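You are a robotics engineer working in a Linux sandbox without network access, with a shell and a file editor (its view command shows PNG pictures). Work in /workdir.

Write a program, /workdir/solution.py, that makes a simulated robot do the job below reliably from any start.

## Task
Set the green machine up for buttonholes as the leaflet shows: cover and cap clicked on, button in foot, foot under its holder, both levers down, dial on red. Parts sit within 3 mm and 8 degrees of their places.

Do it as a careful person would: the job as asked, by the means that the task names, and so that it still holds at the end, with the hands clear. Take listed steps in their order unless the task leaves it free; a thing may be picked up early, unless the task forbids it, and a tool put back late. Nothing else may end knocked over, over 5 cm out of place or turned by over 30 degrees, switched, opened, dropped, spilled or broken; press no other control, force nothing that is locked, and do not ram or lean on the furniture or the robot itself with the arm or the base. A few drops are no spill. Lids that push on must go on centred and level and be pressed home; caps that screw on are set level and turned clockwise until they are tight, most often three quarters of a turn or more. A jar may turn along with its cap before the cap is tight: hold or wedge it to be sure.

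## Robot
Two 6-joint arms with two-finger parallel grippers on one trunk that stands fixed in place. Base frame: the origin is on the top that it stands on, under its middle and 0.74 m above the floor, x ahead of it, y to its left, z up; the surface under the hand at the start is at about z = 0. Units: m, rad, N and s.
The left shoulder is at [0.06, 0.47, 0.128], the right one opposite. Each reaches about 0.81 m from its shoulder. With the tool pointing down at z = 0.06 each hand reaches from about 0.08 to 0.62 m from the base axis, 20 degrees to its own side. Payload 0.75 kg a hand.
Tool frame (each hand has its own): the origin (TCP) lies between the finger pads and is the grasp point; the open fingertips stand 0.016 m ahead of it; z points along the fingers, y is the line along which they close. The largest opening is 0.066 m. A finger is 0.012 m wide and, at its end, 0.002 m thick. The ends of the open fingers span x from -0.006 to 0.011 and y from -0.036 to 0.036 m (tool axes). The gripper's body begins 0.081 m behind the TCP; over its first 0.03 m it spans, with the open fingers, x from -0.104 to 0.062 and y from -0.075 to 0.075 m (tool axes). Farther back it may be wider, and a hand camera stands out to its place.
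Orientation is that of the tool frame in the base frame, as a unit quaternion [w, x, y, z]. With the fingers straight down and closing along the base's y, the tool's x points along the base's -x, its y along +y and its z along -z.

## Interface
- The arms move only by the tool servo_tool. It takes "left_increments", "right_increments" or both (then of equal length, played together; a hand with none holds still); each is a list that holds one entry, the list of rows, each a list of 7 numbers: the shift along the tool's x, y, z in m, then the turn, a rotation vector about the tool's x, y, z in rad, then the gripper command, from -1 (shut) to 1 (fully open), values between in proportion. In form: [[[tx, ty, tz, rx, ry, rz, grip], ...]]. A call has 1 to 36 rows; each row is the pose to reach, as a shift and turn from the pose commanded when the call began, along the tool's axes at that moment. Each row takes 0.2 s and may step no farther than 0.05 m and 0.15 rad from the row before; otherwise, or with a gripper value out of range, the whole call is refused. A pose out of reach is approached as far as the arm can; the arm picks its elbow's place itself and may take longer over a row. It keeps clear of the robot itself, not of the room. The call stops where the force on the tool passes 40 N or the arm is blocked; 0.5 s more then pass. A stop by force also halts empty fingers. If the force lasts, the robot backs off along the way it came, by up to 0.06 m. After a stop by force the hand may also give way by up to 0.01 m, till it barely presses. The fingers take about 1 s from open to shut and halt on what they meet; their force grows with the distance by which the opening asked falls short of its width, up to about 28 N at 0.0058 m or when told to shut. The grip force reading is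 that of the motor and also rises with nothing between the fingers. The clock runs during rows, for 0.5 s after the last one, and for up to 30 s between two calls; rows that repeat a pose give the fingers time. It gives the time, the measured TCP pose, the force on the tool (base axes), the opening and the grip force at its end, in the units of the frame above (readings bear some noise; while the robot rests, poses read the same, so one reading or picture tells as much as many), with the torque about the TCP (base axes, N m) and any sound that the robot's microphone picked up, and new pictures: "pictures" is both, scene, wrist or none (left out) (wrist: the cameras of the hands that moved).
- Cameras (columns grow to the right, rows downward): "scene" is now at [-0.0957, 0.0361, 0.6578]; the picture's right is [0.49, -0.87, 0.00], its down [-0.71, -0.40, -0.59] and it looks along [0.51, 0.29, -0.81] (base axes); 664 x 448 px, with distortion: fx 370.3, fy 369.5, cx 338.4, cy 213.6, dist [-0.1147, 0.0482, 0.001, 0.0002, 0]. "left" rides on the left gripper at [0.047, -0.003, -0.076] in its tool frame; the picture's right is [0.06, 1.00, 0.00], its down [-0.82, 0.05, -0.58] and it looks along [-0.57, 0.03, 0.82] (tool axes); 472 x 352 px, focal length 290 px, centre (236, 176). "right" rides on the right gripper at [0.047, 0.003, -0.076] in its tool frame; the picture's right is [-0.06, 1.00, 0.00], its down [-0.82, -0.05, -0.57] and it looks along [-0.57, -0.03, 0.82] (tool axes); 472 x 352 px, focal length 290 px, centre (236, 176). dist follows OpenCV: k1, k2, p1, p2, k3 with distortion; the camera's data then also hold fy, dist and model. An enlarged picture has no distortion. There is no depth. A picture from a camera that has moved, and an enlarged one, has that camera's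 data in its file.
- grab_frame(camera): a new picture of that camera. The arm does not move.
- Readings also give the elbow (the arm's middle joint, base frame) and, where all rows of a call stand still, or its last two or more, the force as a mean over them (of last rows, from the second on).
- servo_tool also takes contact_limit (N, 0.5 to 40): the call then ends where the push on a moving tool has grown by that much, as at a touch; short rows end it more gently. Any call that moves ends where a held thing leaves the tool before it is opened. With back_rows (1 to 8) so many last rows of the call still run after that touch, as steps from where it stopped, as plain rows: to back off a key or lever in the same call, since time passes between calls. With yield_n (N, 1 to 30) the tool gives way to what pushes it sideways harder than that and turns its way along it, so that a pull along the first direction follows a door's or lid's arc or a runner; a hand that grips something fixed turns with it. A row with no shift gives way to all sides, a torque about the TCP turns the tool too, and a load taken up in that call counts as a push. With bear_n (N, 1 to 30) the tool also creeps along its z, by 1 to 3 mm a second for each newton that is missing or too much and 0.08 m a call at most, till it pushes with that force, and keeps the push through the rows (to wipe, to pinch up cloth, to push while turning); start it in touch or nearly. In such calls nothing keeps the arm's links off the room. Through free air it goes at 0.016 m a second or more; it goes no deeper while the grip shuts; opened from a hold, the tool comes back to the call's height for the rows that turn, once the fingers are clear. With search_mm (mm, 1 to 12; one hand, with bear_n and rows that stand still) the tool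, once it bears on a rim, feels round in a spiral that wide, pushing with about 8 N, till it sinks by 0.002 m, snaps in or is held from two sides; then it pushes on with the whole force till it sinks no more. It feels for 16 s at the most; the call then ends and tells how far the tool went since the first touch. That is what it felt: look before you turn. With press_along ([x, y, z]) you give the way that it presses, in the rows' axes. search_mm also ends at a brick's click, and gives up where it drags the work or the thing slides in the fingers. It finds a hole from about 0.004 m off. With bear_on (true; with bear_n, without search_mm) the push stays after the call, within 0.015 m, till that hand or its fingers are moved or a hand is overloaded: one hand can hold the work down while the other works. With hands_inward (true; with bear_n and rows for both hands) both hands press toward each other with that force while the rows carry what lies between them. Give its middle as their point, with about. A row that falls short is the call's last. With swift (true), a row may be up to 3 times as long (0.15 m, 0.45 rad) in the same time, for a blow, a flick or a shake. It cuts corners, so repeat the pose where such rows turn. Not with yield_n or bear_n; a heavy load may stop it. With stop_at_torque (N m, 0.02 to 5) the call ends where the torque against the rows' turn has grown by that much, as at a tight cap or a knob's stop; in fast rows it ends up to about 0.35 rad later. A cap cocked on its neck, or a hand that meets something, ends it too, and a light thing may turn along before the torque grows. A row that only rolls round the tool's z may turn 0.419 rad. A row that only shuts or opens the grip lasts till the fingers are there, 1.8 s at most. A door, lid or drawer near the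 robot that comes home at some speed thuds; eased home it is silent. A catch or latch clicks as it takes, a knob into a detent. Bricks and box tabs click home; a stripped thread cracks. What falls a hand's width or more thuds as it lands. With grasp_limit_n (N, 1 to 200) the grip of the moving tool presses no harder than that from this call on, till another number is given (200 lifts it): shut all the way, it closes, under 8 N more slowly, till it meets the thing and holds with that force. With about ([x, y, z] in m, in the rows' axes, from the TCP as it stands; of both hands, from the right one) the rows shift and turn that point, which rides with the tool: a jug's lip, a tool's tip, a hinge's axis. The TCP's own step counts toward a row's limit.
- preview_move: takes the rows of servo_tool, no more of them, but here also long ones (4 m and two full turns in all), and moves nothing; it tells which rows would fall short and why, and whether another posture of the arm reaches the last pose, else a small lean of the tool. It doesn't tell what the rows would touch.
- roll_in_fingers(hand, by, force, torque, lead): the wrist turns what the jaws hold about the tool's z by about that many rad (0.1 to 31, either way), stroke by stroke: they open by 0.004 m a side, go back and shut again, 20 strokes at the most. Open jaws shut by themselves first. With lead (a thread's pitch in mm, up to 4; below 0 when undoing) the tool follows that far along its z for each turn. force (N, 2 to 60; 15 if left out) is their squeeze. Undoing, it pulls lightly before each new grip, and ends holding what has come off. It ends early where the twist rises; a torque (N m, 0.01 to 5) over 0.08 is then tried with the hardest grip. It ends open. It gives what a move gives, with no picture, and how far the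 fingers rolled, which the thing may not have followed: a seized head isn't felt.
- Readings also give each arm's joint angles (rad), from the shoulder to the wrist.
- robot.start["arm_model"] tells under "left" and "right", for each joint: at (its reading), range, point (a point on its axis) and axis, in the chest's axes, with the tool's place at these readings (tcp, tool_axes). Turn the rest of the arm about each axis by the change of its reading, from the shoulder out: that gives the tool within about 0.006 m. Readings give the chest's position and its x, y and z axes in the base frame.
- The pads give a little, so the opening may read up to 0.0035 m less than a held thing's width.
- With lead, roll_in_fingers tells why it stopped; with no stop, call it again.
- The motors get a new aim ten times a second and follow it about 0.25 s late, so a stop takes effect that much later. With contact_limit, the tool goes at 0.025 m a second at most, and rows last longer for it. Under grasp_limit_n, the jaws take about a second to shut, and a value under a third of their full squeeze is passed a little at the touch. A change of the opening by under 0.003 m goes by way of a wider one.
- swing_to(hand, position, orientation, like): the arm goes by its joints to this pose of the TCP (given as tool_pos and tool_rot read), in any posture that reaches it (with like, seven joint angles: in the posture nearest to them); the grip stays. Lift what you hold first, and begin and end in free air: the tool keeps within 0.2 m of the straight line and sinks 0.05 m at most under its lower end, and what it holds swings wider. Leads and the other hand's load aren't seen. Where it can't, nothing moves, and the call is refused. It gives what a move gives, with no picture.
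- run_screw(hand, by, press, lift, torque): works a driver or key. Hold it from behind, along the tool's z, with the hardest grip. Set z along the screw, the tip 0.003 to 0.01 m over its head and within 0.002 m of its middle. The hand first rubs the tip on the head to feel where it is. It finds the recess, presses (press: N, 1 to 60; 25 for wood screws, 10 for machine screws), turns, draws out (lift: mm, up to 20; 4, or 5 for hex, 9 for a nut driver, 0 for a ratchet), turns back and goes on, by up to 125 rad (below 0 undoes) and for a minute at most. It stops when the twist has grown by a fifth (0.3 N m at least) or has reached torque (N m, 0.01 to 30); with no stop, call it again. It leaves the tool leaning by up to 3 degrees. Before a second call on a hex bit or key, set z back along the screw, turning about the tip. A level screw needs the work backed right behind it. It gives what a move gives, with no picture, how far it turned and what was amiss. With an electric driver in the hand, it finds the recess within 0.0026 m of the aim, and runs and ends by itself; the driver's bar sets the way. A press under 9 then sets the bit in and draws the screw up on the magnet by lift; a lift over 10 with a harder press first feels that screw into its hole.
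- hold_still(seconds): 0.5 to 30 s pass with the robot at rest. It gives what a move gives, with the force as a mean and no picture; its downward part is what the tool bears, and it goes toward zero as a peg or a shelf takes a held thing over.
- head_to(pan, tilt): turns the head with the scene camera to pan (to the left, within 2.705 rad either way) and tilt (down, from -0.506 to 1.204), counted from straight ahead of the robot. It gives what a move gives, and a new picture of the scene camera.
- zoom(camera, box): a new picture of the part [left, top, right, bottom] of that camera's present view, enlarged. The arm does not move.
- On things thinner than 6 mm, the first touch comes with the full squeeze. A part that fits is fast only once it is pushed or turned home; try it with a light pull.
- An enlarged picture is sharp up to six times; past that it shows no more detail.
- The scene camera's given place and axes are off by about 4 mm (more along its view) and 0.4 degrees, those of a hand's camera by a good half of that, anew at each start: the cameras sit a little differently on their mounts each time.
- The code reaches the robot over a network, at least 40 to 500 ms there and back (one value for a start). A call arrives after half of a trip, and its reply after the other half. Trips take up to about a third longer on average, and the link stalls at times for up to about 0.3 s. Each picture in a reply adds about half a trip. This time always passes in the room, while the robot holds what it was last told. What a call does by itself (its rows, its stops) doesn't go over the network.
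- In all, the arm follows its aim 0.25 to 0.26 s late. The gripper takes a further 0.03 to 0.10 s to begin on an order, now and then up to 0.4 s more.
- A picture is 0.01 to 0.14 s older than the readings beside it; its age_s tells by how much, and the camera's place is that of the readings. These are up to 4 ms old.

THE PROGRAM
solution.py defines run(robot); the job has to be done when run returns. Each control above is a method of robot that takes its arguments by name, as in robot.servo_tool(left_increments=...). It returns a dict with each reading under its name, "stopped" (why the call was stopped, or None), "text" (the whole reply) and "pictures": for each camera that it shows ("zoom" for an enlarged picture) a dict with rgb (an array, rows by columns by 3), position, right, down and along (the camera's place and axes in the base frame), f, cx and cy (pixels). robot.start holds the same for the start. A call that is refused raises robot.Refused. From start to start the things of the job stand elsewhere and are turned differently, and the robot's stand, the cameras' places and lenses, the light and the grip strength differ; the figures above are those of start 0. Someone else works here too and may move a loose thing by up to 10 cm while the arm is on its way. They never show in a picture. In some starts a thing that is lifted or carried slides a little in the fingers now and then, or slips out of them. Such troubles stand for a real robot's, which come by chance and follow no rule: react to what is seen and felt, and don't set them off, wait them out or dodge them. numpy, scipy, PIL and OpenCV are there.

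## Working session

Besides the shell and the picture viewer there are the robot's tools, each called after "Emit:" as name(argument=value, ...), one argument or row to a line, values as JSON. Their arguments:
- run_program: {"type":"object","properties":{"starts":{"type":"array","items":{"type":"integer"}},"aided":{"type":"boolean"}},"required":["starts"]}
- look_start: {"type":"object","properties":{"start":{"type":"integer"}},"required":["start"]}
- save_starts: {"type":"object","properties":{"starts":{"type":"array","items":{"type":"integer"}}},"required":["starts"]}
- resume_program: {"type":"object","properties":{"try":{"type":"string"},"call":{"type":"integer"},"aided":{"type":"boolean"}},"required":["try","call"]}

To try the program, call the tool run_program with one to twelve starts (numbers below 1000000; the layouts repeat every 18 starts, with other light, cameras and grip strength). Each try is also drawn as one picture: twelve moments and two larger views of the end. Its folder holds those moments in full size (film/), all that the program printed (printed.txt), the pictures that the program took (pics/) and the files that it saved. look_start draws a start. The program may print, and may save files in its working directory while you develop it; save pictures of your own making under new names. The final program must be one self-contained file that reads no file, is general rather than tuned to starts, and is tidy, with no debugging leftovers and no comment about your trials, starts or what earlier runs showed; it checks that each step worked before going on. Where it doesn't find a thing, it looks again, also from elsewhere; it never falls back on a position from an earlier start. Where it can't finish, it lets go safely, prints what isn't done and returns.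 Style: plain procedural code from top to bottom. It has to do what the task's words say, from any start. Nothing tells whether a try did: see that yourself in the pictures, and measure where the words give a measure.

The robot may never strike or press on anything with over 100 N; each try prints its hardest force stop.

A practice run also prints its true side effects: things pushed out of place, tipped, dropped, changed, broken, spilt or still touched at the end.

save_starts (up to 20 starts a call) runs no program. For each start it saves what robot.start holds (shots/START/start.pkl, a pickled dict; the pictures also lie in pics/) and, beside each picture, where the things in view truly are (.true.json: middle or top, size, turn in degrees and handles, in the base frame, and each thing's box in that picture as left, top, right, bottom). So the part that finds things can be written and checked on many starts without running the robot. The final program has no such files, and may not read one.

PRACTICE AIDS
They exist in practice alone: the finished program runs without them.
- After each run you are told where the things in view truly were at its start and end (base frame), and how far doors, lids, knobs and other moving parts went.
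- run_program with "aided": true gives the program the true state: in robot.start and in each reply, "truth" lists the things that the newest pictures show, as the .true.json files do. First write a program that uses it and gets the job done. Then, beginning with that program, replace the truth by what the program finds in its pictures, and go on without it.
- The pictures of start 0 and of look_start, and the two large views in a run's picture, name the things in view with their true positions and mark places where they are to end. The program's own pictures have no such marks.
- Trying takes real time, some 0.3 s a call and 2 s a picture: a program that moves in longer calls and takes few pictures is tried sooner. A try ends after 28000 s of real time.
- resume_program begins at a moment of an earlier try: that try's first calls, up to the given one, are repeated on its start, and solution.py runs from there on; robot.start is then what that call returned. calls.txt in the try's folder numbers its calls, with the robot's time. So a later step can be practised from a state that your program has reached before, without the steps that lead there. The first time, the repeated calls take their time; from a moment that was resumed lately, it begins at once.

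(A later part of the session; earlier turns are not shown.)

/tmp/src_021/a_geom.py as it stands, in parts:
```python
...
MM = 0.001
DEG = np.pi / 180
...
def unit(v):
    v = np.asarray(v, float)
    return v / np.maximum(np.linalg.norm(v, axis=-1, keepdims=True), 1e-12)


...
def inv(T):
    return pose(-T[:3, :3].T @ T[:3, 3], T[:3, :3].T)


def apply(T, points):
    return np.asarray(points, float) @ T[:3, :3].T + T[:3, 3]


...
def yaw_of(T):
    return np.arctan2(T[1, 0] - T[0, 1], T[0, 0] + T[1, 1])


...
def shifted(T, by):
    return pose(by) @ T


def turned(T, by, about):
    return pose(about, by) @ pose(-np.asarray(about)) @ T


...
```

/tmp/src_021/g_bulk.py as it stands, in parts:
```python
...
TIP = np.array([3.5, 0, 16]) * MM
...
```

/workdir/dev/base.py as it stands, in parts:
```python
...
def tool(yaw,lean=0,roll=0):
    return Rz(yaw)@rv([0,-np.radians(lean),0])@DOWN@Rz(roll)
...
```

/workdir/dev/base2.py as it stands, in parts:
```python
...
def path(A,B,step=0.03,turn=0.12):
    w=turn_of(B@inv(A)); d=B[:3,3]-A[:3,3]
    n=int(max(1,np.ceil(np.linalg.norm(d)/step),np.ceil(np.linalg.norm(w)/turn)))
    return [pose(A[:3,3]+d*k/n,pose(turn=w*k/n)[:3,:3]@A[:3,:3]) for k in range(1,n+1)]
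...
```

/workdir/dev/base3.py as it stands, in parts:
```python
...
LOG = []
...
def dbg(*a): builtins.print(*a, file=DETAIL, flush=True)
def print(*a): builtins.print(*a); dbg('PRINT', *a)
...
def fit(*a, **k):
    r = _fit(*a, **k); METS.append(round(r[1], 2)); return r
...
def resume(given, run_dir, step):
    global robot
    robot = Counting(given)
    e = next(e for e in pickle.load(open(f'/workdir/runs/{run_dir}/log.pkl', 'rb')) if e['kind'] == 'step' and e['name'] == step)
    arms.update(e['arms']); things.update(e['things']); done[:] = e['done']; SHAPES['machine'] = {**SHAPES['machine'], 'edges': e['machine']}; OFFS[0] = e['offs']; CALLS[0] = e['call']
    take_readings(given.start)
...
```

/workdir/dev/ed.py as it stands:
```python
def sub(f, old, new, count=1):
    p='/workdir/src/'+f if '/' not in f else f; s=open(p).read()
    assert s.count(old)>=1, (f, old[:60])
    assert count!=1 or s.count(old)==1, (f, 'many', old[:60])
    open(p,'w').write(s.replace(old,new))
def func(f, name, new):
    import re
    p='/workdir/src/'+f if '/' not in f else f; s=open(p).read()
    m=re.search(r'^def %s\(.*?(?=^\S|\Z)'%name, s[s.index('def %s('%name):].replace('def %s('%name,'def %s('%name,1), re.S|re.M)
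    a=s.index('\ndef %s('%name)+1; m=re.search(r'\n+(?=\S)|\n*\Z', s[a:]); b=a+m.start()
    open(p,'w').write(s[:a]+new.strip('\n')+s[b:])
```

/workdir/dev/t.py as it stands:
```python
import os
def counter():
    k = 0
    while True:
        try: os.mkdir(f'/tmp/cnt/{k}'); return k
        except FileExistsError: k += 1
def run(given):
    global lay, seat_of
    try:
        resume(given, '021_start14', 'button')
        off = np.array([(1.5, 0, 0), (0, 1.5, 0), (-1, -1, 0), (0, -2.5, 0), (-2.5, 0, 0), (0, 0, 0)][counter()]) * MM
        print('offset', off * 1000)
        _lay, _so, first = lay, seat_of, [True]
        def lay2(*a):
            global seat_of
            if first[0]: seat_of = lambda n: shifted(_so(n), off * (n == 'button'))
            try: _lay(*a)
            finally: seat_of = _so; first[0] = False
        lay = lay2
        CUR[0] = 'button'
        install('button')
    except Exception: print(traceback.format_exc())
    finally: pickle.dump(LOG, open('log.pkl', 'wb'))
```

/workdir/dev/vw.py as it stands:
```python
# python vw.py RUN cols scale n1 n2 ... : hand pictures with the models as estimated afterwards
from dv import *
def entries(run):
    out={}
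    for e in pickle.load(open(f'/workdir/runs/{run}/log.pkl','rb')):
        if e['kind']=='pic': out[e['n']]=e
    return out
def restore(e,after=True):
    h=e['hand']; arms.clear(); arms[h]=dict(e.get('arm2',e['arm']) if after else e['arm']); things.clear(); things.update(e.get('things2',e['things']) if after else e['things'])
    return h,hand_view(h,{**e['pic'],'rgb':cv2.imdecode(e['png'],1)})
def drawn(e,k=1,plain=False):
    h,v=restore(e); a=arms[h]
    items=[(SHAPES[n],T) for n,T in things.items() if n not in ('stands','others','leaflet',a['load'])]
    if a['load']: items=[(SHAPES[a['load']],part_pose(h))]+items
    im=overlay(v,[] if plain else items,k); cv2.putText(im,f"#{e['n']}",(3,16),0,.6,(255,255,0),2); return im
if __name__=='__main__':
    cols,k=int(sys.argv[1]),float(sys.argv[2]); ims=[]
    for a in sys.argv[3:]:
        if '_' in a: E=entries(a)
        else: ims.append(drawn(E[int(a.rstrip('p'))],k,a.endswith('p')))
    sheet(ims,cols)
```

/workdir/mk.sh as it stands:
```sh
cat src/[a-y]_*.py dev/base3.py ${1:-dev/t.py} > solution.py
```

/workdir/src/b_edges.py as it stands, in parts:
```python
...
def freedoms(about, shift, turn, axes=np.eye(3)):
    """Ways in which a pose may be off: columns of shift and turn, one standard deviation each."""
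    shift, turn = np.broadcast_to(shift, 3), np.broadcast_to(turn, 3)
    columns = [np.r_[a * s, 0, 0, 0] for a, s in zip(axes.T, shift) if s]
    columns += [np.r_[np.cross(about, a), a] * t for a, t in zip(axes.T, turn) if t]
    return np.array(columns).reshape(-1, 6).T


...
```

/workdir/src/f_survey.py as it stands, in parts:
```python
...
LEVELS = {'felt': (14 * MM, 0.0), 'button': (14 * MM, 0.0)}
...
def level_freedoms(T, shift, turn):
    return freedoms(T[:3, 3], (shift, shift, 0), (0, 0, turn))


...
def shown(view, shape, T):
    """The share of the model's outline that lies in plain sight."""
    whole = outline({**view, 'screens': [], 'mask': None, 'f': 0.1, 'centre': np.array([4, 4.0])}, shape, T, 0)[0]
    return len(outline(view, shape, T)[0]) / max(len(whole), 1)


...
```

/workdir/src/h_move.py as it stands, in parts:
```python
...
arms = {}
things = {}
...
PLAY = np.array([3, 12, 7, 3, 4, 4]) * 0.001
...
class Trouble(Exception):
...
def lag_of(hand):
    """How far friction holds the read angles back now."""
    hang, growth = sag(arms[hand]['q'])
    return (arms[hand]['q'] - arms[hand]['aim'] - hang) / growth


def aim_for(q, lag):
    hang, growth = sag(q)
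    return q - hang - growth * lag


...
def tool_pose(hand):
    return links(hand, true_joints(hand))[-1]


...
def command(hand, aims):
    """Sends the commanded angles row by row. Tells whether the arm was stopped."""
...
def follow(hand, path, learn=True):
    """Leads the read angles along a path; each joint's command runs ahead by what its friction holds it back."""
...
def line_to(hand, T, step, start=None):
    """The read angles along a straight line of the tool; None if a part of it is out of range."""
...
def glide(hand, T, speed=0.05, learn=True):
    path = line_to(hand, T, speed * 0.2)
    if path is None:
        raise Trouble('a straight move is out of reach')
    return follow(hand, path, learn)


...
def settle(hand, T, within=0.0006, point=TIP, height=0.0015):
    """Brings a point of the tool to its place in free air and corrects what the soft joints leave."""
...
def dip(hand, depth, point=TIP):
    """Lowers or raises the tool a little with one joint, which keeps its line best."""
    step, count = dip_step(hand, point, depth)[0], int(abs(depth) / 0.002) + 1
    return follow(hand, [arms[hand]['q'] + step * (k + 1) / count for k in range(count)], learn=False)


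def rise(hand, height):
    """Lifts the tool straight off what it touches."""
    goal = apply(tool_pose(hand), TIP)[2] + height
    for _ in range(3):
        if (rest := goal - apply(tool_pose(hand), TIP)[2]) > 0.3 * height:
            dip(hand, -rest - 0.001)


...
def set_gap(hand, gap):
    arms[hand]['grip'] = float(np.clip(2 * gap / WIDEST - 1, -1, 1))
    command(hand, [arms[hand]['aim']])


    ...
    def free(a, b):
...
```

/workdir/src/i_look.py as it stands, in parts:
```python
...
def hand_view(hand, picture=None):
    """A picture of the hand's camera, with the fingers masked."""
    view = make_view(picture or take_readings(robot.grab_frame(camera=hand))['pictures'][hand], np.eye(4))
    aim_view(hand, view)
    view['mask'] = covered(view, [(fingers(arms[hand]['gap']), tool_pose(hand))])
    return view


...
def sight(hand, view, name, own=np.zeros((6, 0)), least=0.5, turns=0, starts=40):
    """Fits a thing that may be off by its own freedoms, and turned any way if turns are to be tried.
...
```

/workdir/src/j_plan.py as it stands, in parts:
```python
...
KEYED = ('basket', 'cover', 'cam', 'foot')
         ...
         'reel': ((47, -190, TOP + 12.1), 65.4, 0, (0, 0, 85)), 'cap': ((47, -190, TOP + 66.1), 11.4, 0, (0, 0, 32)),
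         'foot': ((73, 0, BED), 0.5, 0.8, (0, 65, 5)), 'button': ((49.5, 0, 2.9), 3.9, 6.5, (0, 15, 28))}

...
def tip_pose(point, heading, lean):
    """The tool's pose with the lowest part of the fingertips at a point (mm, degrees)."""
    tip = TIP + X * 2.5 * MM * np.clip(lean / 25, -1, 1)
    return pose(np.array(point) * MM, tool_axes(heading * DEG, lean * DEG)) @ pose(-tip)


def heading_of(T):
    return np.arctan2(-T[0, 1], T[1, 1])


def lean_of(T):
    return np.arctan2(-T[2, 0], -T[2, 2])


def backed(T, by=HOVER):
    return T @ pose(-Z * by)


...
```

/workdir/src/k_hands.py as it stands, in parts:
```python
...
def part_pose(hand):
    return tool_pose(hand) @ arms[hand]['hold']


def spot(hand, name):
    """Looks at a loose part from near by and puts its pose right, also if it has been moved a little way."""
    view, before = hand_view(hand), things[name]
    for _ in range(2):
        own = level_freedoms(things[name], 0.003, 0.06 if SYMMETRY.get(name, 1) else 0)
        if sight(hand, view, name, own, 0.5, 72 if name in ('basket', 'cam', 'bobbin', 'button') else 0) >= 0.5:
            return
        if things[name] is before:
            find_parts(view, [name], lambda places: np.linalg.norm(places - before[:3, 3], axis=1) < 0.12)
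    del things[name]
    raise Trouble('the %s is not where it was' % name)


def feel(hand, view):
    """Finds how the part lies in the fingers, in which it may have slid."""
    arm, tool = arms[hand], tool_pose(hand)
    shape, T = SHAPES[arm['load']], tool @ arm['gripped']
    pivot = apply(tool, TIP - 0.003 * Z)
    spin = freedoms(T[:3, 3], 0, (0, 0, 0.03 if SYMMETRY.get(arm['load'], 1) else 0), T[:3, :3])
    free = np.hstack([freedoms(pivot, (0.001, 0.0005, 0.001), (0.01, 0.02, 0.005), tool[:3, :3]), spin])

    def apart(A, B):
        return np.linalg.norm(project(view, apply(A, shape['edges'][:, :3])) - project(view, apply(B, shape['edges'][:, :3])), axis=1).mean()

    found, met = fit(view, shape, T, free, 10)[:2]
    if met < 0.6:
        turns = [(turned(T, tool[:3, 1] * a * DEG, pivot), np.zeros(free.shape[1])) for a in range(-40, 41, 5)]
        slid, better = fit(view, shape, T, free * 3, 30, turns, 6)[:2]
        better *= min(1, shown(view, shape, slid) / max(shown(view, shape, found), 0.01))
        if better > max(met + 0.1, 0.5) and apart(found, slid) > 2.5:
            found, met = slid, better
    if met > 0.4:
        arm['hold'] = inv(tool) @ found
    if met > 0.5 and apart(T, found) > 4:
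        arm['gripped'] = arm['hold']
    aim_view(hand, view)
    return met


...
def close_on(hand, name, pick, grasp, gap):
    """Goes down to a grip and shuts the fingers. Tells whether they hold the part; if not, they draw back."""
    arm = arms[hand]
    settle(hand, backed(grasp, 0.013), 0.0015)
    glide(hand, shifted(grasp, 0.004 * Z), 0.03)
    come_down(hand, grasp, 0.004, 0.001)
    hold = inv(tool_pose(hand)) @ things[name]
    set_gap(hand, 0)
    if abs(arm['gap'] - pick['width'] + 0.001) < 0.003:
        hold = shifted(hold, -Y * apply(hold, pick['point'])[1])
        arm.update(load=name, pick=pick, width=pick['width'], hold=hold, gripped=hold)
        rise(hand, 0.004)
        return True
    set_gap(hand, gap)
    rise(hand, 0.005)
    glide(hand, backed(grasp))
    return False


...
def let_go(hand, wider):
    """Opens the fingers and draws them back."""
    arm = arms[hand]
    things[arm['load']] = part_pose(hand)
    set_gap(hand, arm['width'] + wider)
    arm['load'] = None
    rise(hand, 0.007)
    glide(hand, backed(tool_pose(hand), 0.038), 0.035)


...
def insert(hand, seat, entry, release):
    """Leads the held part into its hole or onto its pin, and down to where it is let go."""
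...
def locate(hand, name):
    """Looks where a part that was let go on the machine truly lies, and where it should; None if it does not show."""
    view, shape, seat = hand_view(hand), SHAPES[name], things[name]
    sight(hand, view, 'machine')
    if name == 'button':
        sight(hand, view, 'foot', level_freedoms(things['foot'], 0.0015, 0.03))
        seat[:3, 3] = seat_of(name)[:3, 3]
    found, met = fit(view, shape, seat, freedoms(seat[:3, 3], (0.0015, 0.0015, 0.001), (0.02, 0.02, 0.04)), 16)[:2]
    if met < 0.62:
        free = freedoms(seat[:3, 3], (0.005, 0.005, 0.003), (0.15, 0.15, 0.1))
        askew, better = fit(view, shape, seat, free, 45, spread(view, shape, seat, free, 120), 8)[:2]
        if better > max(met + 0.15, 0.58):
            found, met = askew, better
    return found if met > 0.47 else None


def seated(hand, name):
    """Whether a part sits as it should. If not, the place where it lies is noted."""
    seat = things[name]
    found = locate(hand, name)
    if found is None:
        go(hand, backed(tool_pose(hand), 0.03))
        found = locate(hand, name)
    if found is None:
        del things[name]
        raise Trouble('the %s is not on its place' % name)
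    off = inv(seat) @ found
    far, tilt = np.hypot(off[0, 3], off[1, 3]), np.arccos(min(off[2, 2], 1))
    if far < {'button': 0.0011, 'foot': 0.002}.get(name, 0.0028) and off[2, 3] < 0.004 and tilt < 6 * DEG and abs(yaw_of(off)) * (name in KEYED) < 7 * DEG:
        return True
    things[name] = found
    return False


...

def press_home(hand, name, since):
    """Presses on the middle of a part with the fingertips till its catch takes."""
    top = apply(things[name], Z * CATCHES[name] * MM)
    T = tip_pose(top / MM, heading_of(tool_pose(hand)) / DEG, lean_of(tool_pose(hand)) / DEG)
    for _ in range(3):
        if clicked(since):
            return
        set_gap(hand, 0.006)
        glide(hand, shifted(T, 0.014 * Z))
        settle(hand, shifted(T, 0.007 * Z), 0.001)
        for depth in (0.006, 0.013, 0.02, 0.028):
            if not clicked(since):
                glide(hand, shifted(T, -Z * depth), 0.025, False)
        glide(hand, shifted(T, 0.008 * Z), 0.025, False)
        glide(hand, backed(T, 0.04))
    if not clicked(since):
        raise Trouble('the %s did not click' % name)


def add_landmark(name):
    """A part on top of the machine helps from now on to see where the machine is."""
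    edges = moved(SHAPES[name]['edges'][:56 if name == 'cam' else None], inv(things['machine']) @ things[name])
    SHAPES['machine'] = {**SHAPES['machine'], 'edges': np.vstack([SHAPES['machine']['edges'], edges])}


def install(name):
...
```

```bash
cd /workdir/dev; cat an13.py; python an13.py 022_start14 8 10; python vw.py 3 1.1 022_start14 8 9 10 8p 9p 10p; ls ../runs/022_start14/film | head -20
```

```text
# RUN a b : per command, aim and q relative to the first (mrad), tip motion (mm)
from dv import *
np.set_printoptions(suppress=True,precision=1,linewidth=220)
L=pickle.load(open(f'/workdir/runs/{sys.argv[1]}/log.pkl','rb')); a,b=int(sys.argv[2]),int(sys.argv[3]); n=-1; q0=None
for e in L:
    if e['kind']=='pic':
        n=e['n']
        if a<=n<=b: print('pic',n)
    elif a<=n<=b and e['kind']=='cmd':
        if q0 is None: q0=e['q0']; P=apply(links(e['hand'],q0)[-1],TIP)
        f=lambda v:' '.join(f'{x*1000:6.1f}' for x in v)
        print(f"{len(e['aims']):2d} aim",f(e['aims'][-1]-q0),'| q',f(e['q']-q0),'| tip',f(apply(links(e['hand'],e['q'])[-1],TIP)-P),f"gap {e['gap']*1000:.0f}")
pic 8
 1 aim   13.1   -3.3    6.0    9.9    2.5    0.0 | q    3.1    0.1   -1.3   -1.7   -0.4    2.9 | tip    1.5    0.7    0.5 gap 26
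 7 aim   13.1  -41.2    6.0    9.9    2.5    0.0 | q   10.2   -5.0    2.8   14.9    4.8   -4.6 | tip    4.5    6.8    0.1 gap 26
 7 aim   13.1  -47.1    6.0    9.9    2.5    0.0 | q    9.7  -12.7    4.9   14.7    6.5   -1.0 | tip    3.8    6.8    3.7 gap 26
 5 aim   13.1  -48.3    6.0    9.9    2.5    0.0 | q    9.9  -14.1    5.5   13.6    4.7    0.3 | tip    4.1    6.6    4.5 gap 26
 8 aim   60.9  -80.5  -35.1   32.7   91.4  -16.8 | q   57.8  -48.4  -30.0   33.7   94.8   -9.0 | tip   16.4   31.8   31.7 gap 26
pic 9
 6 aim   14.6   -7.3    1.4  -10.9   -0.3    6.7 | q   11.1   -5.2   -7.2   -0.7    4.8    3.8 | tip    5.4    3.3    5.3 gap 26
 2 aim   20.8   -6.2    7.3  -15.0    2.1    6.7 | q   16.2   -3.2   -1.3   -6.4    4.2    2.9 | tip    6.0    5.2    2.9 gap 26
 4 aim    5.4    5.6   -7.4  -14.9  -17.4   -7.9 | q    8.9    6.1  -12.3   -9.8  -13.6   -9.0 | tip    7.7   -1.2    1.7 gap 26
 3 aim   -1.3    9.5    3.9   -7.0  -13.0    2.4 | q    1.3   12.0  -10.0   -2.3  -10.8   -5.7 | tip    3.8   -2.1   -3.2 gap 25
 4 aim   -1.3   16.9    3.9   -7.0  -13.0    2.4 | q    3.8   12.0   -5.7  -11.6  -12.5   -1.9 | tip    3.6   -2.1   -3.5 gap 25
 2 aim   -1.3   20.4    3.9   -7.0  -13.0    2.4 | q    4.6   11.6   -3.4  -14.8  -15.0   -1.9 | tip    3.8   -2.2   -3.6 gap 26
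 2 aim   -1.3   23.9    3.9   -7.0  -13.0    2.4 | q    5.8   12.7   -3.1  -19.4  -14.1   -0.9 | tip    3.6   -2.3   -3.8 gap 25
 1 aim   -1.3   23.9    3.9   -7.0  -13.0    2.4 | q    5.5   13.3   -4.8  -19.8  -13.8    4.4 | tip    3.7   -2.7   -3.5 gap 18
 5 aim   -1.3  -28.3    3.9   -7.0  -13.0    2.4 | q    2.9    6.2   -3.0   -4.7  -13.7   -1.7 | tip    3.8   -1.3   -1.9 gap 18
 3 aim   -1.3  -32.6    3.9   -7.0  -13.0    2.4 | q    0.8    0.5   -1.9   -3.9  -10.6    0.9 | tip    2.3   -1.7    0.9 gap 18
 2 aim   -1.3  -33.9   -1.0   -7.6   -8.2   -1.4 | q   -0.3   -0.1   -1.8   -3.8  -10.2    1.2 | tip    1.8   -2.0    1.2 gap 18
 4 aim   -1.3  -44.1  -27.3   -1.5   21.4  -22.7 | q   -1.1  -13.1  -14.0    0.2   14.1  -16.5 | tip   -0.0   -1.3   11.7 gap 18
pic 10
11 aim -142.2  -23.2 -189.6  528.6  231.0 -354.9 | q -141.5  -19.2 -182.9  525.8  228.4 -351.2 | tip    1.6   29.9   29.3 gap 18
00_0s.png
01_81s.png
02_133s.png
03_169s.png
04_246s.png
05_346s.png
06_489s.png
07_674s.png
08_921s.png
09_1087s.png
10_1275s.png
11_1458s.png
```

View /workdir/pics/m.png

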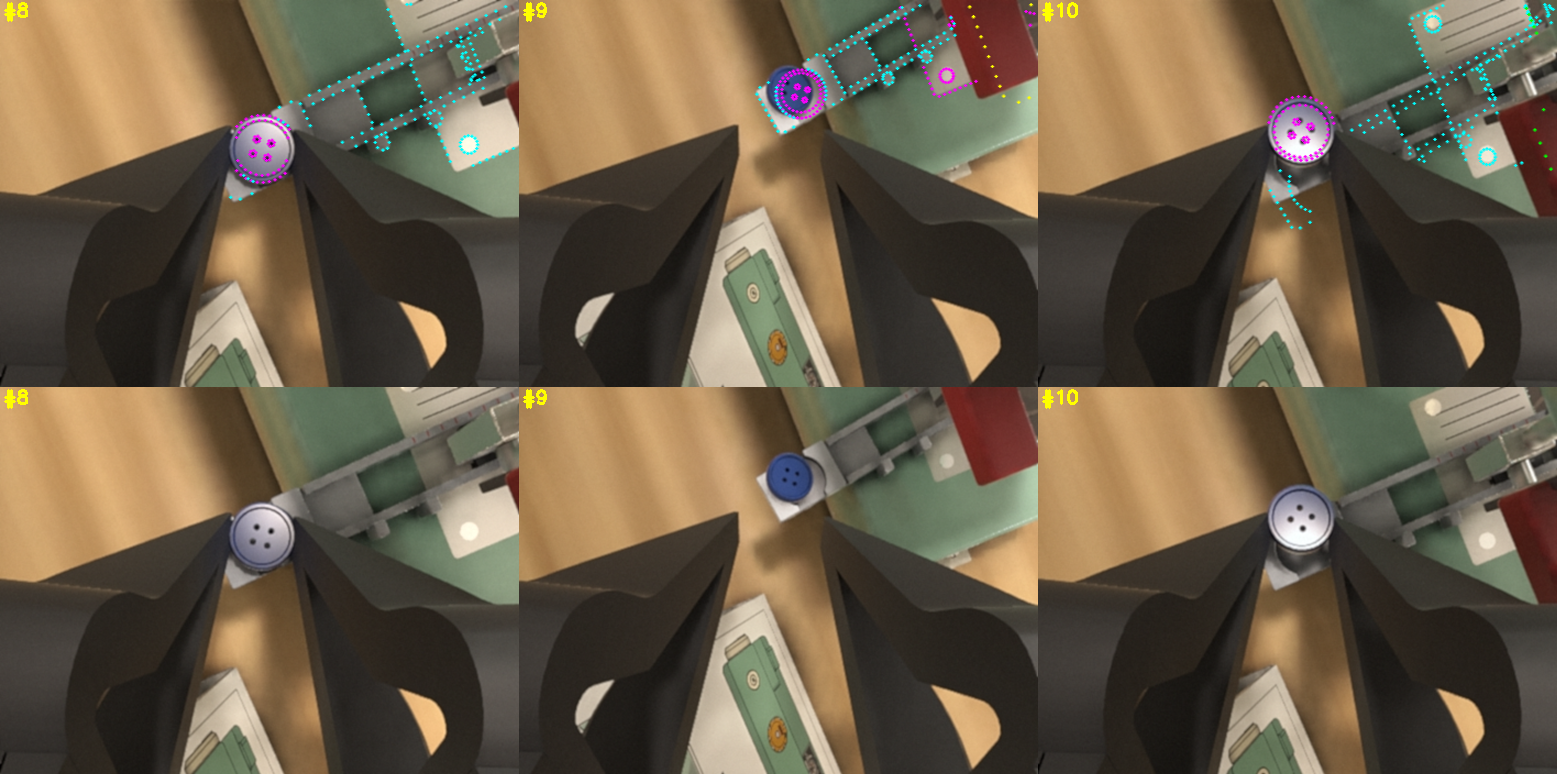

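```bash
cd /workdir/dev; cat > /tmp/e3.py <<'E'
import sys; sys.path.insert(0,'/workdir/dev')
from ed import *
sub('k_hands.py',"""    if met < 0.6:
        turns = [(turned(T, tool[:3, 1] * a * DEG, pivot), np.zeros(free.shape[1])) for a in range(-40, 41, 5)]
        slid, better = fit(view, shape, T, free * 3, 30, turns, 6)[:2]
        better *= min(1, shown(view, shape, slid) / max(shown(view, shape, found), 0.01))
        if better > max(met + 0.1, 0.5) and apart(found, slid) > 2.5:
            found, met = slid, better
""","""    for most in (10, 40):
        if met < 0.58:
            turns = [(turned(T, tool[:3, 1] * a * DEG, pivot), np.zeros(free.shape[1])) for a in range(-most, most + 1, 5)]
            slid, better = fit(view, shape, T, free * 3, 30, turns, 6)[:2]
            better *= min(1, shown(view, shape, slid) / max(shown(view, shape, found), 0.01))
            if better > max(met + 0.05 + most / 400, 0.5) and apart(found, slid) > 2.5:
                found, met = slid, better
""")
sub('h_move.py','''def rise(''','''def relax(hand):
    """Takes back what the commands run ahead of joints that something holds up."""
    lag = lag_of(hand)
    if (np.abs(lag) > 2.2 * PLAY).any():
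        command(hand, [aim_for(arms[hand]['q'], np.clip(lag, -0.7 * PLAY, 0.7 * PLAY))] * 2)


def rise(''')
sub('k_hands.py',"""    things[arm['load']] = part_pose(hand)
    set_gap""","""    relax(hand)
    things[arm['load']] = part_pose(hand)
    set_gap""")
sub('k_hands.py',"""    hold = inv(tool_pose(hand)) @ things[name]
    set_gap(hand, 0)""","""    relax(hand)
    hold = inv(tool_pose(hand)) @ things[name]
    set_gap(hand, 0)""")
sub('j_plan.py',"3.9, 6.5, (0, 15, 28))}","3.9, 9.5, (0, 15, 28))}")
sub('k_hands.py',"""    view, before = hand_view(hand), things[name]
""","""    view, before = hand_view(hand), things[name]
    if name in LEVELS and 'rest' in things:
        sight(hand, view, 'rest', level_freedoms(things['rest'], 0.003, 0.03))
""")
E
python /tmp/e3.py; cd ..; sed -i 's/\[(1.5, 0, 0), (0, 1.5, 0), (-1, -1, 0), (0, -2.5, 0), (-2.5, 0, 0), (0, 0, 0)\]/[(0,0,0),(1.2, 0, 0), (0, 1.2, 0), (-0.9, -0.9, 0), (0, -2, 0), (-2, 0, 0), (0, 0, 0)]/' dev/t.py; rm -rf /tmp/cnt; mkdir /tmp/cnt; sh mk.sh
```

```text
(no output)
```

Emit:
resume_program(
  try="021_start14",
  call=582,
  aided=true,
)

```text
start 14: the program ran to its end; ended at 1422 s after 40 calls; force stops 0; side effects: none; picture: runs/023_start14/film.png
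truly, at the start (base frame, m): black bobbin basket middle [0.229, 0.181, 0.007], turned 141.0 degrees; plastic bobbin middle [0.062, 0.262, 0.006], turned 52.0 degrees; yellow buttonhole cam middle [0.22, 0.333, 0.008], turned -65.0 degrees; long spool spindle middle [0.289, 0.226, 0.045], turned 24.0 degrees; red felt washer middle [0.414, 0.344, 0.016], turned -89.0 degrees; silk reel middle [0.251, 0.454, 0.027], turned 180.0 degrees; grey sliding foot middle [0.366, 0.161, 0.005], turned 90.0 degrees; coat button middle [0.415, 0.282, 0.017], turned -89.0 degrees; smoked well cover middle [0.121, 0.101, 0.006], turned 78.0 degrees; reel cap middle [0.033, 0.349, 0.008], turned -40.0 degrees; green pattern dial middle [0.285, -0.162, 0.156], turned to -60.0 degrees (shut -60.0, open 60.0); red trip lever middle [0.383, 0.057, 0.132], slid to 0.0 (shut 0.0, open 0.036); small parts rest middle [0.414, 0.344, 0.01], turned -89.0 degrees; spare machine foot holder middle [0.353, 0.032, 0.114], slid to 0.0 (shut 0.0, open 0.009); buttonhole leaflet middle [0.556, 0.297, 0.133], turned -89.0 degrees; cream lifter lever middle [0.326, -0.038, 0.153], turned to 0.0 degrees (shut 0.0, open 55.0)
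truly, at the end (base frame, m): yellow buttonhole cam middle [0.349, -0.065, 0.245], turned -90.0 degrees; long spool spindle middle [0.351, -0.158, 0.269], turned 120.0 degrees; red felt washer middle [0.352, -0.159, 0.248], turned 18.0 degrees; silk reel middle [0.351, -0.159, 0.277], turned 29.0 degrees; grey sliding foot middle [0.377, 0.034, 0.077], turned -89.0 degrees; coat button middle [0.427, 0.032, 0.078], turned 145.0 degrees; smoked well cover middle [0.304, 0.032, 0.075], turned -90.0 degrees; reel cap middle [0.351, -0.158, 0.312], turned -67.0 degrees; red trip lever middle [0.383, 0.057, 0.132], slid to 0.0 (shut 0.0, open 0.036); spare machine foot holder middle [0.353, 0.032, 0.105], slid to 0.009 (shut 0.0, open 0.009); cream lifter lever middle [0.326, -0.029, 0.132], turned to 55.0 degrees (shut 0.0, open 55.0); buttonhole leaflet middle [0.556, 0.297, 0.133], turned -89.0 degrees; green pattern dial middle [0.285, -0.162, 0.156], turned to -60.0 degrees (shut -60.0, open 60.0); small parts rest middle [0.414, 0.344, 0.01], turned -89.0 degrees
truly, parts that move: green pattern dial turns from -60 (shut) to 60 (open) degrees: -60 at the start, -60 to -60 on the way, -60 at the end; red trip lever slides from 0 (shut) to 36 (open) mm: 0 at the start, 0 to 0 on the way, 0 at the end; spare machine foot holder slides from 0 (shut) to 9 (open) mm: 0 at the start, 0 to 9 on the way, 9 at the end; cream lifter lever turns from 0 (shut) to 55 (open) degrees: 0 at the start, 0 to 55 on the way, 55 at the end
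offset [0. 0. 0.]
```

```bash
cd /workdir; cat runs/023_start14/detail.txt | cut -c1-190
```

```text
PRINT offset [0. 0. 0.]
    ! 1343.9 stops so far: 2, the hardest at 40 N
  #0 sight rest 0.74 tool [ 0.1 -0.7  0.2] 0.1 at [409.  348.7   0. ] 2 truth [412.1 347.8] z0 yaw1 tilt0
  #0 sight button 0.78 tool [-0.  -0.3 -0.1] 0.0 at [411.2 286.5  14. ] 91 truth [413.1 285.8] z14 yaw1 tilt0
  #1 sight rest 0.58 tool [ 0.1 -0.   0. ] 0.0 at [408.7 348.7   0. ] 2 truth [412.1 347.8] z0 yaw1 tilt0
  #1 sight button 0.77 tool [-0.   0.  -0.3] 0.0 at [410.8 286.7  14. ] -179 truth [413.1 285.8] z14 yaw1 tilt0
  #2 feel 0.50 gap 18.4 d [0.3 0.  0.3] [ 0.1 -0.  -0.1] at [410.4 287.2  42.9] yaw-178 tilt0.2 truth [412.1 286.8] z43 yaw2 tilt0
  took button ('left', True) lean -35
  #3 feel 0.74 gap 18.4 d [ 0.1  0.1 -0.3] [-0.1 -0.   0.1] at [425.2  52.6 102.1] yaw52 tilt0.4 truth [427.1  51.8] z102 yaw-128 tilt1
  #3 sight machine 0.72 tool [0.9 0.5 0.9] 0.2 
  #3 sight foot 0.75 tool [ 0.2 -0.1  0.2] 0.1 at [374.6  36.5  72.4] 1 truth [375.1  37.8] z72 yaw1 tilt0
  #4 feel 0.73 gap 18.4 d [ 0.2 -0.1 -0.1] [ 0.1  0.2 -0.1] at [423.6  35.8  86.8] yaw52 tilt0.4 truth [424.1  34.8] z86 yaw-128 tilt0
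  #4 sight machine 0.65 tool [0.2 0.1 0.2] 0.1 
  #4 sight foot 0.81 tool [0.1 0.  0. ] 0.0 at [374.5  36.4  72.4] 1 truth [375.1  37.8] z72 yaw1 tilt0
  over [ 0.9 -0.9 13.9] tilt 0.3
  down [ 0.5 -1.4 11.1] tilt 0.2
  #5 feel 0.72 gap 18.4 d [-0.  0. -0.] [-0. -0.  0.] at [424.3  36.2  82.7] yaw52 tilt0.2 truth [424.1  34.8] z82 yaw-127 tilt0
  #5 sight machine 0.69 tool [-0.3 -0.   0.2] 0.0 
  #5 sight foot 0.77 tool [-0.1  0.  -0.3] 0.1 at [374.5  36.5  72.4] 1 truth [375.1  37.8] z72 yaw1 tilt0
  #6 feel 0.72 gap 18.4 d [-0.   0.1  0. ] [-0. -0.  0.] at [424.   37.9  84.8] yaw52 tilt0.1 truth [424.1  36.8] z84 yaw-127 tilt0
  #6 sight machine 0.67 tool [-0.3 -0.   0.2] 0.1 
  #6 sight foot 0.75 tool [ 0.1 -0.   0.1] 0.0 at [374.4  36.6  72.4] 1 truth [375.1  37.8] z72 yaw1 tilt0
  release [-0.2  0.3  9.8] tilt 0.1
  #7 sight machine 0.73 tool [0.2 0.2 0.3] 0.1 
  #7 sight foot 0.78 tool [-0.   0.  -0.4] 0.1 at [374.4  36.6  72.4] 1 truth [375.1  37.8] z72 yaw1 tilt0
  #7 seat button mets [0.73, 0.78, 0.62] [ 0.1 -0.4 -0.1] [ 0.  -0.   0.6] seat [423.9  37.7  75.3] truth [425.1  35.8] z75 yaw-125 tilt0
```

```bash
cd /workdir; cat > dev/t.py <<'E'
import os
def counter():
    k = 0
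    while True:
        try: os.mkdir(f'/tmp/cnt/{k}'); return k
        except FileExistsError: k += 1
def run(given):
    global lay, seat_of
    try:
        resume(given, '021_start14', 'button')
        offs = [np.array(d) * MM * k for d in [[(0, 1, 0), (-1, 0, 0), (0.7, -0.7, 0)][counter()]] for k in (2.2, 1.5, 1.0, 0, 0, 0, 0, 0)]
        _lay, _so = lay, seat_of
        def lay2(*a):
            global seat_of
            off = offs.pop(0); dbg('offset', off * 1000)
            seat_of = lambda n: shifted(_so(n), off * (n == 'button'))
            try: _lay(*a)
            finally: seat_of = _so
        lay = lay2
        CUR[0] = 'button'
        install('button')
    except Exception: print(traceback.format_exc())
    finally: pickle.dump(LOG, open('log.pkl', 'wb'))
E
rm -rf /tmp/cnt; mkdir /tmp/cnt; sh mk.sh
```

```text
(no output)
```

Emit:
resume_program(
  try="021_start14",
  call=582,
  aided=true,
)

```text
start 14: the program ran to its end; ended at 1455 s after 61 calls; force stops 0; side effects: none; picture: runs/024_start14/film.png
truly, at the start (base frame, m): black bobbin basket middle [0.229, 0.181, 0.007], turned 141.0 degrees; plastic bobbin middle [0.062, 0.262, 0.006], turned 52.0 degrees; yellow buttonhole cam middle [0.22, 0.333, 0.008], turned -65.0 degrees; long spool spindle middle [0.289, 0.226, 0.045], turned 24.0 degrees; red felt washer middle [0.414, 0.344, 0.016], turned -89.0 degrees; silk reel middle [0.251, 0.454, 0.027], turned 180.0 degrees; grey sliding foot middle [0.366, 0.161, 0.005], turned 90.0 degrees; coat button middle [0.415, 0.282, 0.017], turned -89.0 degrees; smoked well cover middle [0.121, 0.101, 0.006], turned 78.0 degrees; reel cap middle [0.033, 0.349, 0.008], turned -40.0 degrees; green pattern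 dial middle [0.285, -0.162, 0.156], turned to -60.0 degrees (shut -60.0, open 60.0); red trip lever middle [0.383, 0.057, 0.132], slid to 0.0 (shut 0.0, open 0.036); small parts rest middle [0.414, 0.344, 0.01], turned -89.0 degrees; spare machine foot holder middle [0.353, 0.032, 0.114], slid to 0.0 (shut 0.0, open 0.009); buttonhole leaflet middle [0.556, 0.297, 0.133], turned -89.0 degrees; cream lifter lever middle [0.326, -0.038, 0.153], turned to 0.0 degrees (shut 0.0, open 55.0)
truly, at the end (base frame, m): yellow buttonhole cam middle [0.349, -0.065, 0.245], turned -90.0 degrees; long spool spindle middle [0.351, -0.158, 0.269], turned 120.0 degrees; red felt washer middle [0.352, -0.159, 0.248], turned 18.0 degrees; silk reel middle [0.351, -0.159, 0.277], turned 29.0 degrees; grey sliding foot middle [0.376, 0.029, 0.077], turned -98.0 degrees; coat button middle [0.425, 0.019, 0.078], turned 145.0 degrees; smoked well cover middle [0.304, 0.032, 0.075], turned -90.0 degrees; reel cap middle [0.351, -0.158, 0.312], turned -67.0 degrees; red trip lever middle [0.383, 0.057, 0.132], slid to 0.0 (shut 0.0, open 0.036); spare machine foot holder middle [0.353, 0.032, 0.105], slid to 0.009 (shut 0.0, open 0.009); cream lifter lever middle [0.326, -0.029, 0.132], turned to 54.9 degrees (shut 0.0, open 55.0); buttonhole leaflet middle [0.556, 0.297, 0.133], turned -89.0 degrees; green pattern dial middle [0.285, -0.162, 0.156], turned to -60.0 degrees (shut -60.0, open 60.0); small parts rest middle [0.414, 0.344, 0.01], turned -89.0 degrees
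truly, parts that move: green pattern dial turns from -60 (shut) to 60 (open) degrees: -60 at the start, -60 to -60 on the way, -60 at the end; red trip lever slides from 0 (shut) to 36 (open) mm: 0 at the start, 0 to 0 on the way, 0 at the end; spare machine foot holder slides from 0 (shut) to 9 (open) mm: 0 at the start, 0 to 9 on the way, 9 at the end; cream lifter lever turns from 0 (shut) to 55 (open) degrees: 0 at the start, 0 to 55 on the way, 54.9 at the end
the button does not sit right and is put on anew
Traceback (most recent call last):
  File "solution.py", line 2160, in run
    install('button')
    ~~~~~~~^^^^^^^^^^
  File "solution.py", line 1860, in install
    put_on(hand)
    ~~~~~~^^^^^^
  File "solution.py", line 1819, in put_on
    if seated(hand, name):
       ~~~~~~^^^^^^^^^^^^
  File "solution.py", line 1766, in seated
    raise Trouble('the %s is not on its place' % name)
<run_path>.Trouble: the button is not on its place
```

Emit:
resume_program(
  try="021_start14",
  call=582,
  aided=true,
)

```text
start 14: the program ran to its end; ended at 1416 s after 37 calls; force stops 0; side effects: none; picture: runs/025_start14/film.png
truly, at the start (base frame, m): black bobbin basket middle [0.229, 0.181, 0.007], turned 141.0 degrees; plastic bobbin middle [0.062, 0.262, 0.006], turned 52.0 degrees; yellow buttonhole cam middle [0.22, 0.333, 0.008], turned -65.0 degrees; long spool spindle middle [0.289, 0.226, 0.045], turned 24.0 degrees; red felt washer middle [0.414, 0.344, 0.016], turned -89.0 degrees; silk reel middle [0.251, 0.454, 0.027], turned 180.0 degrees; grey sliding foot middle [0.366, 0.161, 0.005], turned 90.0 degrees; coat button middle [0.415, 0.282, 0.017], turned -89.0 degrees; smoked well cover middle [0.121,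 0.101, 0.006], turned 78.0 degrees; reel cap middle [0.033, 0.349, 0.008], turned -40.0 degrees; green pattern dial middle [0.285, -0.162, 0.156], turned to -60.0 degrees (shut -60.0, open 60.0); red trip lever middle [0.383, 0.057, 0.132], slid to 0.0 (shut 0.0, open 0.036); small parts rest middle [0.414, 0.344, 0.01], turned -89.0 degrees; spare machine foot holder middle [0.353, 0.032, 0.114], slid to 0.0 (shut 0.0, open 0.009); buttonhole leaflet middle [0.556, 0.297, 0.133], turned -89.0 degrees; cream lifter lever middle [0.326, -0.038, 0.153], turned to 0.0 degrees (shut 0.0, open 55.0)
truly, at the end (base frame, m): yellow buttonhole cam middle [0.349, -0.065, 0.245], turned -90.0 degrees; long spool spindle middle [0.351, -0.158, 0.269], turned 120.0 degrees; red felt washer middle [0.352, -0.159, 0.248], turned 18.0 degrees; silk reel middle [0.351, -0.159, 0.277], turned 29.0 degrees; grey sliding foot middle [0.377, 0.034, 0.077], turned -89.0 degrees; coat button middle [0.427, 0.032, 0.078], turned 153.0 degrees; smoked well cover middle [0.304, 0.032, 0.075], turned -90.0 degrees; reel cap middle [0.351, -0.158, 0.312], turned -67.0 degrees; red trip lever middle [0.383, 0.057, 0.132], slid to 0.0 (shut 0.0, open 0.036); spare machine foot holder middle [0.353, 0.032, 0.105], slid to 0.009 (shut 0.0, open 0.009); cream lifter lever middle [0.326, -0.029, 0.132], turned to 55.0 degrees (shut 0.0, open 55.0); buttonhole leaflet middle [0.556, 0.297, 0.133], turned -89.0 degrees; green pattern dial middle [0.285, -0.162, 0.156], turned to -60.0 degrees (shut -60.0, open 60.0); small parts rest middle [0.414, 0.344, 0.01], turned -89.0 degrees
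truly, parts that move: green pattern dial turns from -60 (shut) to 60 (open) degrees: -60 at the start, -60 to -60 on the way, -60 at the end; red trip lever slides from 0 (shut) to 36 (open) mm: 0 at the start, 0 to 0 on the way, 0 at the end; spare machine foot holder slides from 0 (shut) to 9 (open) mm: 0 at the start, 0 to 9 on the way, 9 at the end; cream lifter lever turns from 0 (shut) to 55 (open) degrees: 0 at the start, 0 to 55 on the way, 55 at the end
```

```bash
cd /workdir; for r in 024 025; do grep -E -A0 "offset|release|seat|PRINT|!" runs/${r}_start14/detail.txt | grep -v '^--' | cut -c1-190; grep -A2 "PRINT the" runs/${r}_start14/detail.txt | grep feel | cut -c1-170;  grep "sight foot" runs/${r}_start14/detail.txt | sed 's/.*truth//' | uniq | tr '\n' ';'; echo; done
```

```text
    ! 1344.1 stops so far: 2, the hardest at 40 N
offset [0.  2.2 0. ]
  release [-0.1  2.1 10.7] tilt 0.2
  #9 seat button mets [0.69, 0.75, 0.61, 0.66] [2.7 2.9 0.4] [-0.1  0.1  0.2] seat [423.6  37.5  75.3] truth [426.1  31.8] z75 yaw-123 tilt13
PRINT the button does not sit right and is put on anew
  #10 seat button mets [0.72, 0.3, 0.2, 0.46] None seat [423.6  37.5  75.3] truth [423.1  22.8] z75 yaw-125 tilt0
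  #11 seat button mets [0.67, 0.29, 0.14, 0.52] None seat [423.6  37.5  75.3] truth [423.1  22.8] z75 yaw-125 tilt0
PRINT Traceback (most recent call last):
    if seated(hand, name):
  File "solution.py", line 1766, in seated
 [375.1  37.8] z72 yaw1 tilt0; [374.1  32.8] z72 yaw-8 tilt0;
    ! 1343.8 stops so far: 2, the hardest at 40 N
offset [-2.2  0.   0. ]
  release [-2.1 -0.2  9.1] tilt 0.2
  #7 seat button mets [0.66, 0.8, 0.57, 0.61] [ 0.   0.  -0.1] [-0.1  0.   0.2] seat [423.9  37.7  75.3] truth [425.1  35.8] z75 yaw-117 tilt0
 [375.1  37.8] z72 yaw1 tilt0;
```

```bash
cd /workdir/dev; cat > /tmp/e4.py <<'E'
import sys; sys.path.insert(0,'/workdir/dev')
from ed import *
sub('j_plan.py',"3.9, 9.5, (0, 15, 28))}","3.9, 9, (0, 15, 28))}")
sub('k_hands.py',"""        sight(hand, view, 'foot', level_freedoms(things['foot'], 0.0015, 0.03))
""","""        swivel = freedoms(apply(things['foot'], -34 * MM * X), (0.001, 0.001, 0), (0, 0, 0.07))
        sight(hand, view, 'foot', swivel, starts=80)
""")
sub('k_hands.py',"""    if far < {'button': 0.0011, 'foot': 0.002}.get(name, 0.0028) and off[2, 3] < 0.004 and tilt < 6 * DEG and abs(yaw_of(off)) * (name in KEYED) < 7 * DEG:
        return True
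""","""    most_far, most_turn = {'button': (1.3, 180), 'foot': (2, 2.5)}.get(name, (2.8, 7 if name in KEYED else 180))
    if far < most_far * MM and off[2, 3] < 0.004 and tilt < 6 * DEG and abs(yaw_of(off)) <= most_turn * DEG:
        return True
""")
sub('k_hands.py','''def add_landmark(''','''def straighten_foot(hand):
    """The foot swivels under its holder at a touch. If it has, the fingertips bear on the button and lead it back."""
    for _ in range(6):
        top = apply(seat_of('button'), 5 * MM * Z)
        aside = things['machine'][:3, 1] * apply(inv(things['machine']), top)[1]
        if np.linalg.norm(aside) < 0.0018:
            return
        T = tip_pose(top / MM, heading_of(tool_pose(hand)) / DEG, lean_of(tool_pose(hand)) / DEG)
        set_gap(hand, 0.006)
        glide(hand, shifted(T, 0.012 * Z))
        settle(hand, shifted(T, 0.006 * Z), 0.001)
        dip(hand, apply(tool_pose(hand) - T, TIP)[2] + 0.004)
        start = shifted(tool_pose(hand), -0.003 * Z)
        follow(hand, line_to(hand, shifted(start, -aside - 0.001 * unit(aside)), 0.002, start) or [arms[hand]['q']], learn=False)
        relax(hand)
        rise(hand, 0.007)
        set_gap(hand, 0.03)
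        glide(hand, backed(tool_pose(hand), 0.038))
        locate(hand, 'button')
    print('the foot stands a little askew')


def add_landmark(''')
sub('k_hands.py',"""        press_home(hand, name, since)
""","""        press_home(hand, name, since)
    if name == 'button':
        straighten_foot(hand)
""")
E
python /tmp/e4.py; cd ..; sed -i 's/\[\[(0, 1, 0), (-1, 0, 0), (0.7, -0.7, 0)\]/[[(0, 1, 0), (0.7, -0.7, 0), (1, 0, 0)]/' dev/t.py; rm -rf /tmp/cnt; mkdir /tmp/cnt; sh mk.sh
cat > dev/bt.sh <<'E'
for r in "$@"; do grep -E "offset|release|seat|PRINT|!" runs/${r}/detail.txt | cut -c1-190; grep -A2 "PRINT the" runs/${r}/detail.txt | grep feel | cut -c1-170;  grep "sight foot" runs/${r}/detail.txt | sed 's/.*truth//' | uniq | tr '\n' ';'; echo; done
E
```

```text
(no output)
```

Emit:
resume_program(
  try="021_start14",
  call=582,
  aided=true,
)

```text
start 14: the program ran to its end; ended at 1420 s after 40 calls; force stops 0; side effects: none; picture: runs/026_start14/film.png
truly, at the start (base frame, m): black bobbin basket middle [0.229, 0.181, 0.007], turned 141.0 degrees; plastic bobbin middle [0.062, 0.262, 0.006], turned 52.0 degrees; yellow buttonhole cam middle [0.22, 0.333, 0.008], turned -65.0 degrees; long spool spindle middle [0.289, 0.226, 0.045], turned 24.0 degrees; red felt washer middle [0.414, 0.344, 0.016], turned -89.0 degrees; silk reel middle [0.251, 0.454, 0.027], turned 180.0 degrees; grey sliding foot middle [0.366, 0.161, 0.005], turned 90.0 degrees; coat button middle [0.415, 0.282, 0.017], turned -89.0 degrees; smoked well cover middle [0.121, 0.101, 0.006], turned 78.0 degrees; reel cap middle [0.033, 0.349, 0.008], turned -40.0 degrees; green pattern dial middle [0.285, -0.162, 0.156], turned to -60.0 degrees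 (shut -60.0, open 60.0); red trip lever middle [0.383, 0.057, 0.132], slid to 0.0 (shut 0.0, open 0.036); small parts rest middle [0.414, 0.344, 0.01], turned -89.0 degrees; spare machine foot holder middle [0.353, 0.032, 0.114], slid to 0.0 (shut 0.0, open 0.009); buttonhole leaflet middle [0.556, 0.297, 0.133], turned -89.0 degrees; cream lifter lever middle [0.326, -0.038, 0.153], turned to 0.0 degrees (shut 0.0, open 55.0)
truly, at the end (base frame, m): yellow buttonhole cam middle [0.349, -0.065, 0.245], turned -90.0 degrees; long spool spindle middle [0.351, -0.158, 0.269], turned 120.0 degrees; red felt washer middle [0.352, -0.159, 0.248], turned 18.0 degrees; silk reel middle [0.351, -0.159, 0.277], turned 29.0 degrees; grey sliding foot middle [0.377, 0.034, 0.077], turned -89.0 degrees; coat button middle [0.426, 0.033, 0.078], turned 145.0 degrees; smoked well cover middle [0.304, 0.032, 0.075], turned -90.0 degrees; reel cap middle [0.351, -0.158, 0.312], turned -67.0 degrees; red trip lever middle [0.383, 0.057, 0.132], slid to 0.0 (shut 0.0, open 0.036); spare machine foot holder middle [0.353, 0.032, 0.105], slid to 0.009 (shut 0.0, open 0.009); cream lifter lever middle [0.326, -0.029, 0.132], turned to 55.0 degrees (shut 0.0, open 55.0); buttonhole leaflet middle [0.556, 0.297, 0.133], turned -89.0 degrees; green pattern dial middle [0.285, -0.162, 0.156], turned to -60.0 degrees (shut -60.0, open 60.0); small parts rest middle [0.414, 0.344, 0.01], turned -89.0 degrees
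truly, parts that move: green pattern dial turns from -60 (shut) to 60 (open) degrees: -60 at the start, -60 to -60 on the way, -60 at the end; red trip lever slides from 0 (shut) to 36 (open) mm: 0 at the start, 0 to 0 on the way, 0 at the end; spare machine foot holder slides from 0 (shut) to 9 (open) mm: 0 at the start, 0 to 9 on the way, 9 at the end; cream lifter lever turns from 0 (shut) to 55 (open) degrees: 0 at the start, 0 to 55 on the way, 55 at the end
```

Emit:
resume_program(
  try="021_start14",
  call=582,
  aided=true,
)

```text
start 14: the program ran to its end; ended at 1520 s after 100 calls; force stops 0; side effects: none; picture: runs/027_start14/film.png
truly, at the start (base frame, m): black bobbin basket middle [0.229, 0.181, 0.007], turned 141.0 degrees; plastic bobbin middle [0.062, 0.262, 0.006], turned 52.0 degrees; yellow buttonhole cam middle [0.22, 0.333, 0.008], turned -65.0 degrees; long spool spindle middle [0.289, 0.226, 0.045], turned 24.0 degrees; red felt washer middle [0.414, 0.344, 0.016], turned -89.0 degrees; silk reel middle [0.251, 0.454, 0.027], turned 180.0 degrees; grey sliding foot middle [0.366, 0.161, 0.005], turned 90.0 degrees; coat button middle [0.415, 0.282, 0.017], turned -89.0 degrees; smoked well cover middle [0.121, 0.101, 0.006], turned 78.0 degrees; reel cap middle [0.033, 0.349, 0.008], turned -40.0 degrees; green pattern dial middle [0.285, -0.162, 0.156], turned to -60.0 degrees (shut -60.0, open 60.0); red trip lever middle [0.383, 0.057, 0.132], slid to 0.0 (shut 0.0, open 0.036); small parts rest middle [0.414, 0.344, 0.01], turned -89.0 degrees; spare machine foot holder middle [0.353, 0.032, 0.114], slid to 0.0 (shut 0.0, open 0.009); buttonhole leaflet middle [0.556, 0.297, 0.133], turned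 -89.0 degrees; cream lifter lever middle [0.326, -0.038, 0.153], turned to 0.0 degrees (shut 0.0, open 55.0)
truly, at the end (base frame, m): yellow buttonhole cam middle [0.349, -0.065, 0.245], turned -90.0 degrees; long spool spindle middle [0.351, -0.158, 0.269], turned 120.0 degrees; red felt washer middle [0.352, -0.159, 0.248], turned 18.0 degrees; silk reel middle [0.351, -0.159, 0.277], turned 29.0 degrees; grey sliding foot middle [0.376, 0.034, 0.077], turned -91.0 degrees; coat button middle [0.426, 0.03, 0.078], turned 141.0 degrees; smoked well cover middle [0.304, 0.032, 0.075], turned -90.0 degrees; reel cap middle [0.351, -0.158, 0.312], turned -67.0 degrees; red trip lever middle [0.383, 0.057, 0.132], slid to 0.0 (shut 0.0, open 0.036); spare machine foot holder middle [0.353, 0.032, 0.105], slid to 0.009 (shut 0.0, open 0.009); cream lifter lever middle [0.326, -0.029, 0.132], turned to 54.9 degrees (shut 0.0, open 55.0); green pattern dial middle [0.285, -0.162, 0.156], turned to -60.0 degrees (shut -60.0, open 60.0); buttonhole leaflet middle [0.556, 0.297, 0.133], turned -89.0 degrees; small parts rest middle [0.414, 0.344, 0.01], turned -89.0 degrees
truly, parts that move: green pattern dial turns from -60 (shut) to 60 (open) degrees: -60 at the start, -60 to -60 on the way, -60 at the end; red trip lever slides from 0 (shut) to 36 (open) mm: 0 at the start, 0 to 0 on the way, 0 at the end; spare machine foot holder slides from 0 (shut) to 9 (open) mm: 0 at the start, 0 to 9 on the way, 9 at the end; cream lifter lever turns from 0 (shut) to 55 (open) degrees: 0 at the start, 0 to 55 on the way, 54.9 at the end
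the button does not sit right and is put on anew
```

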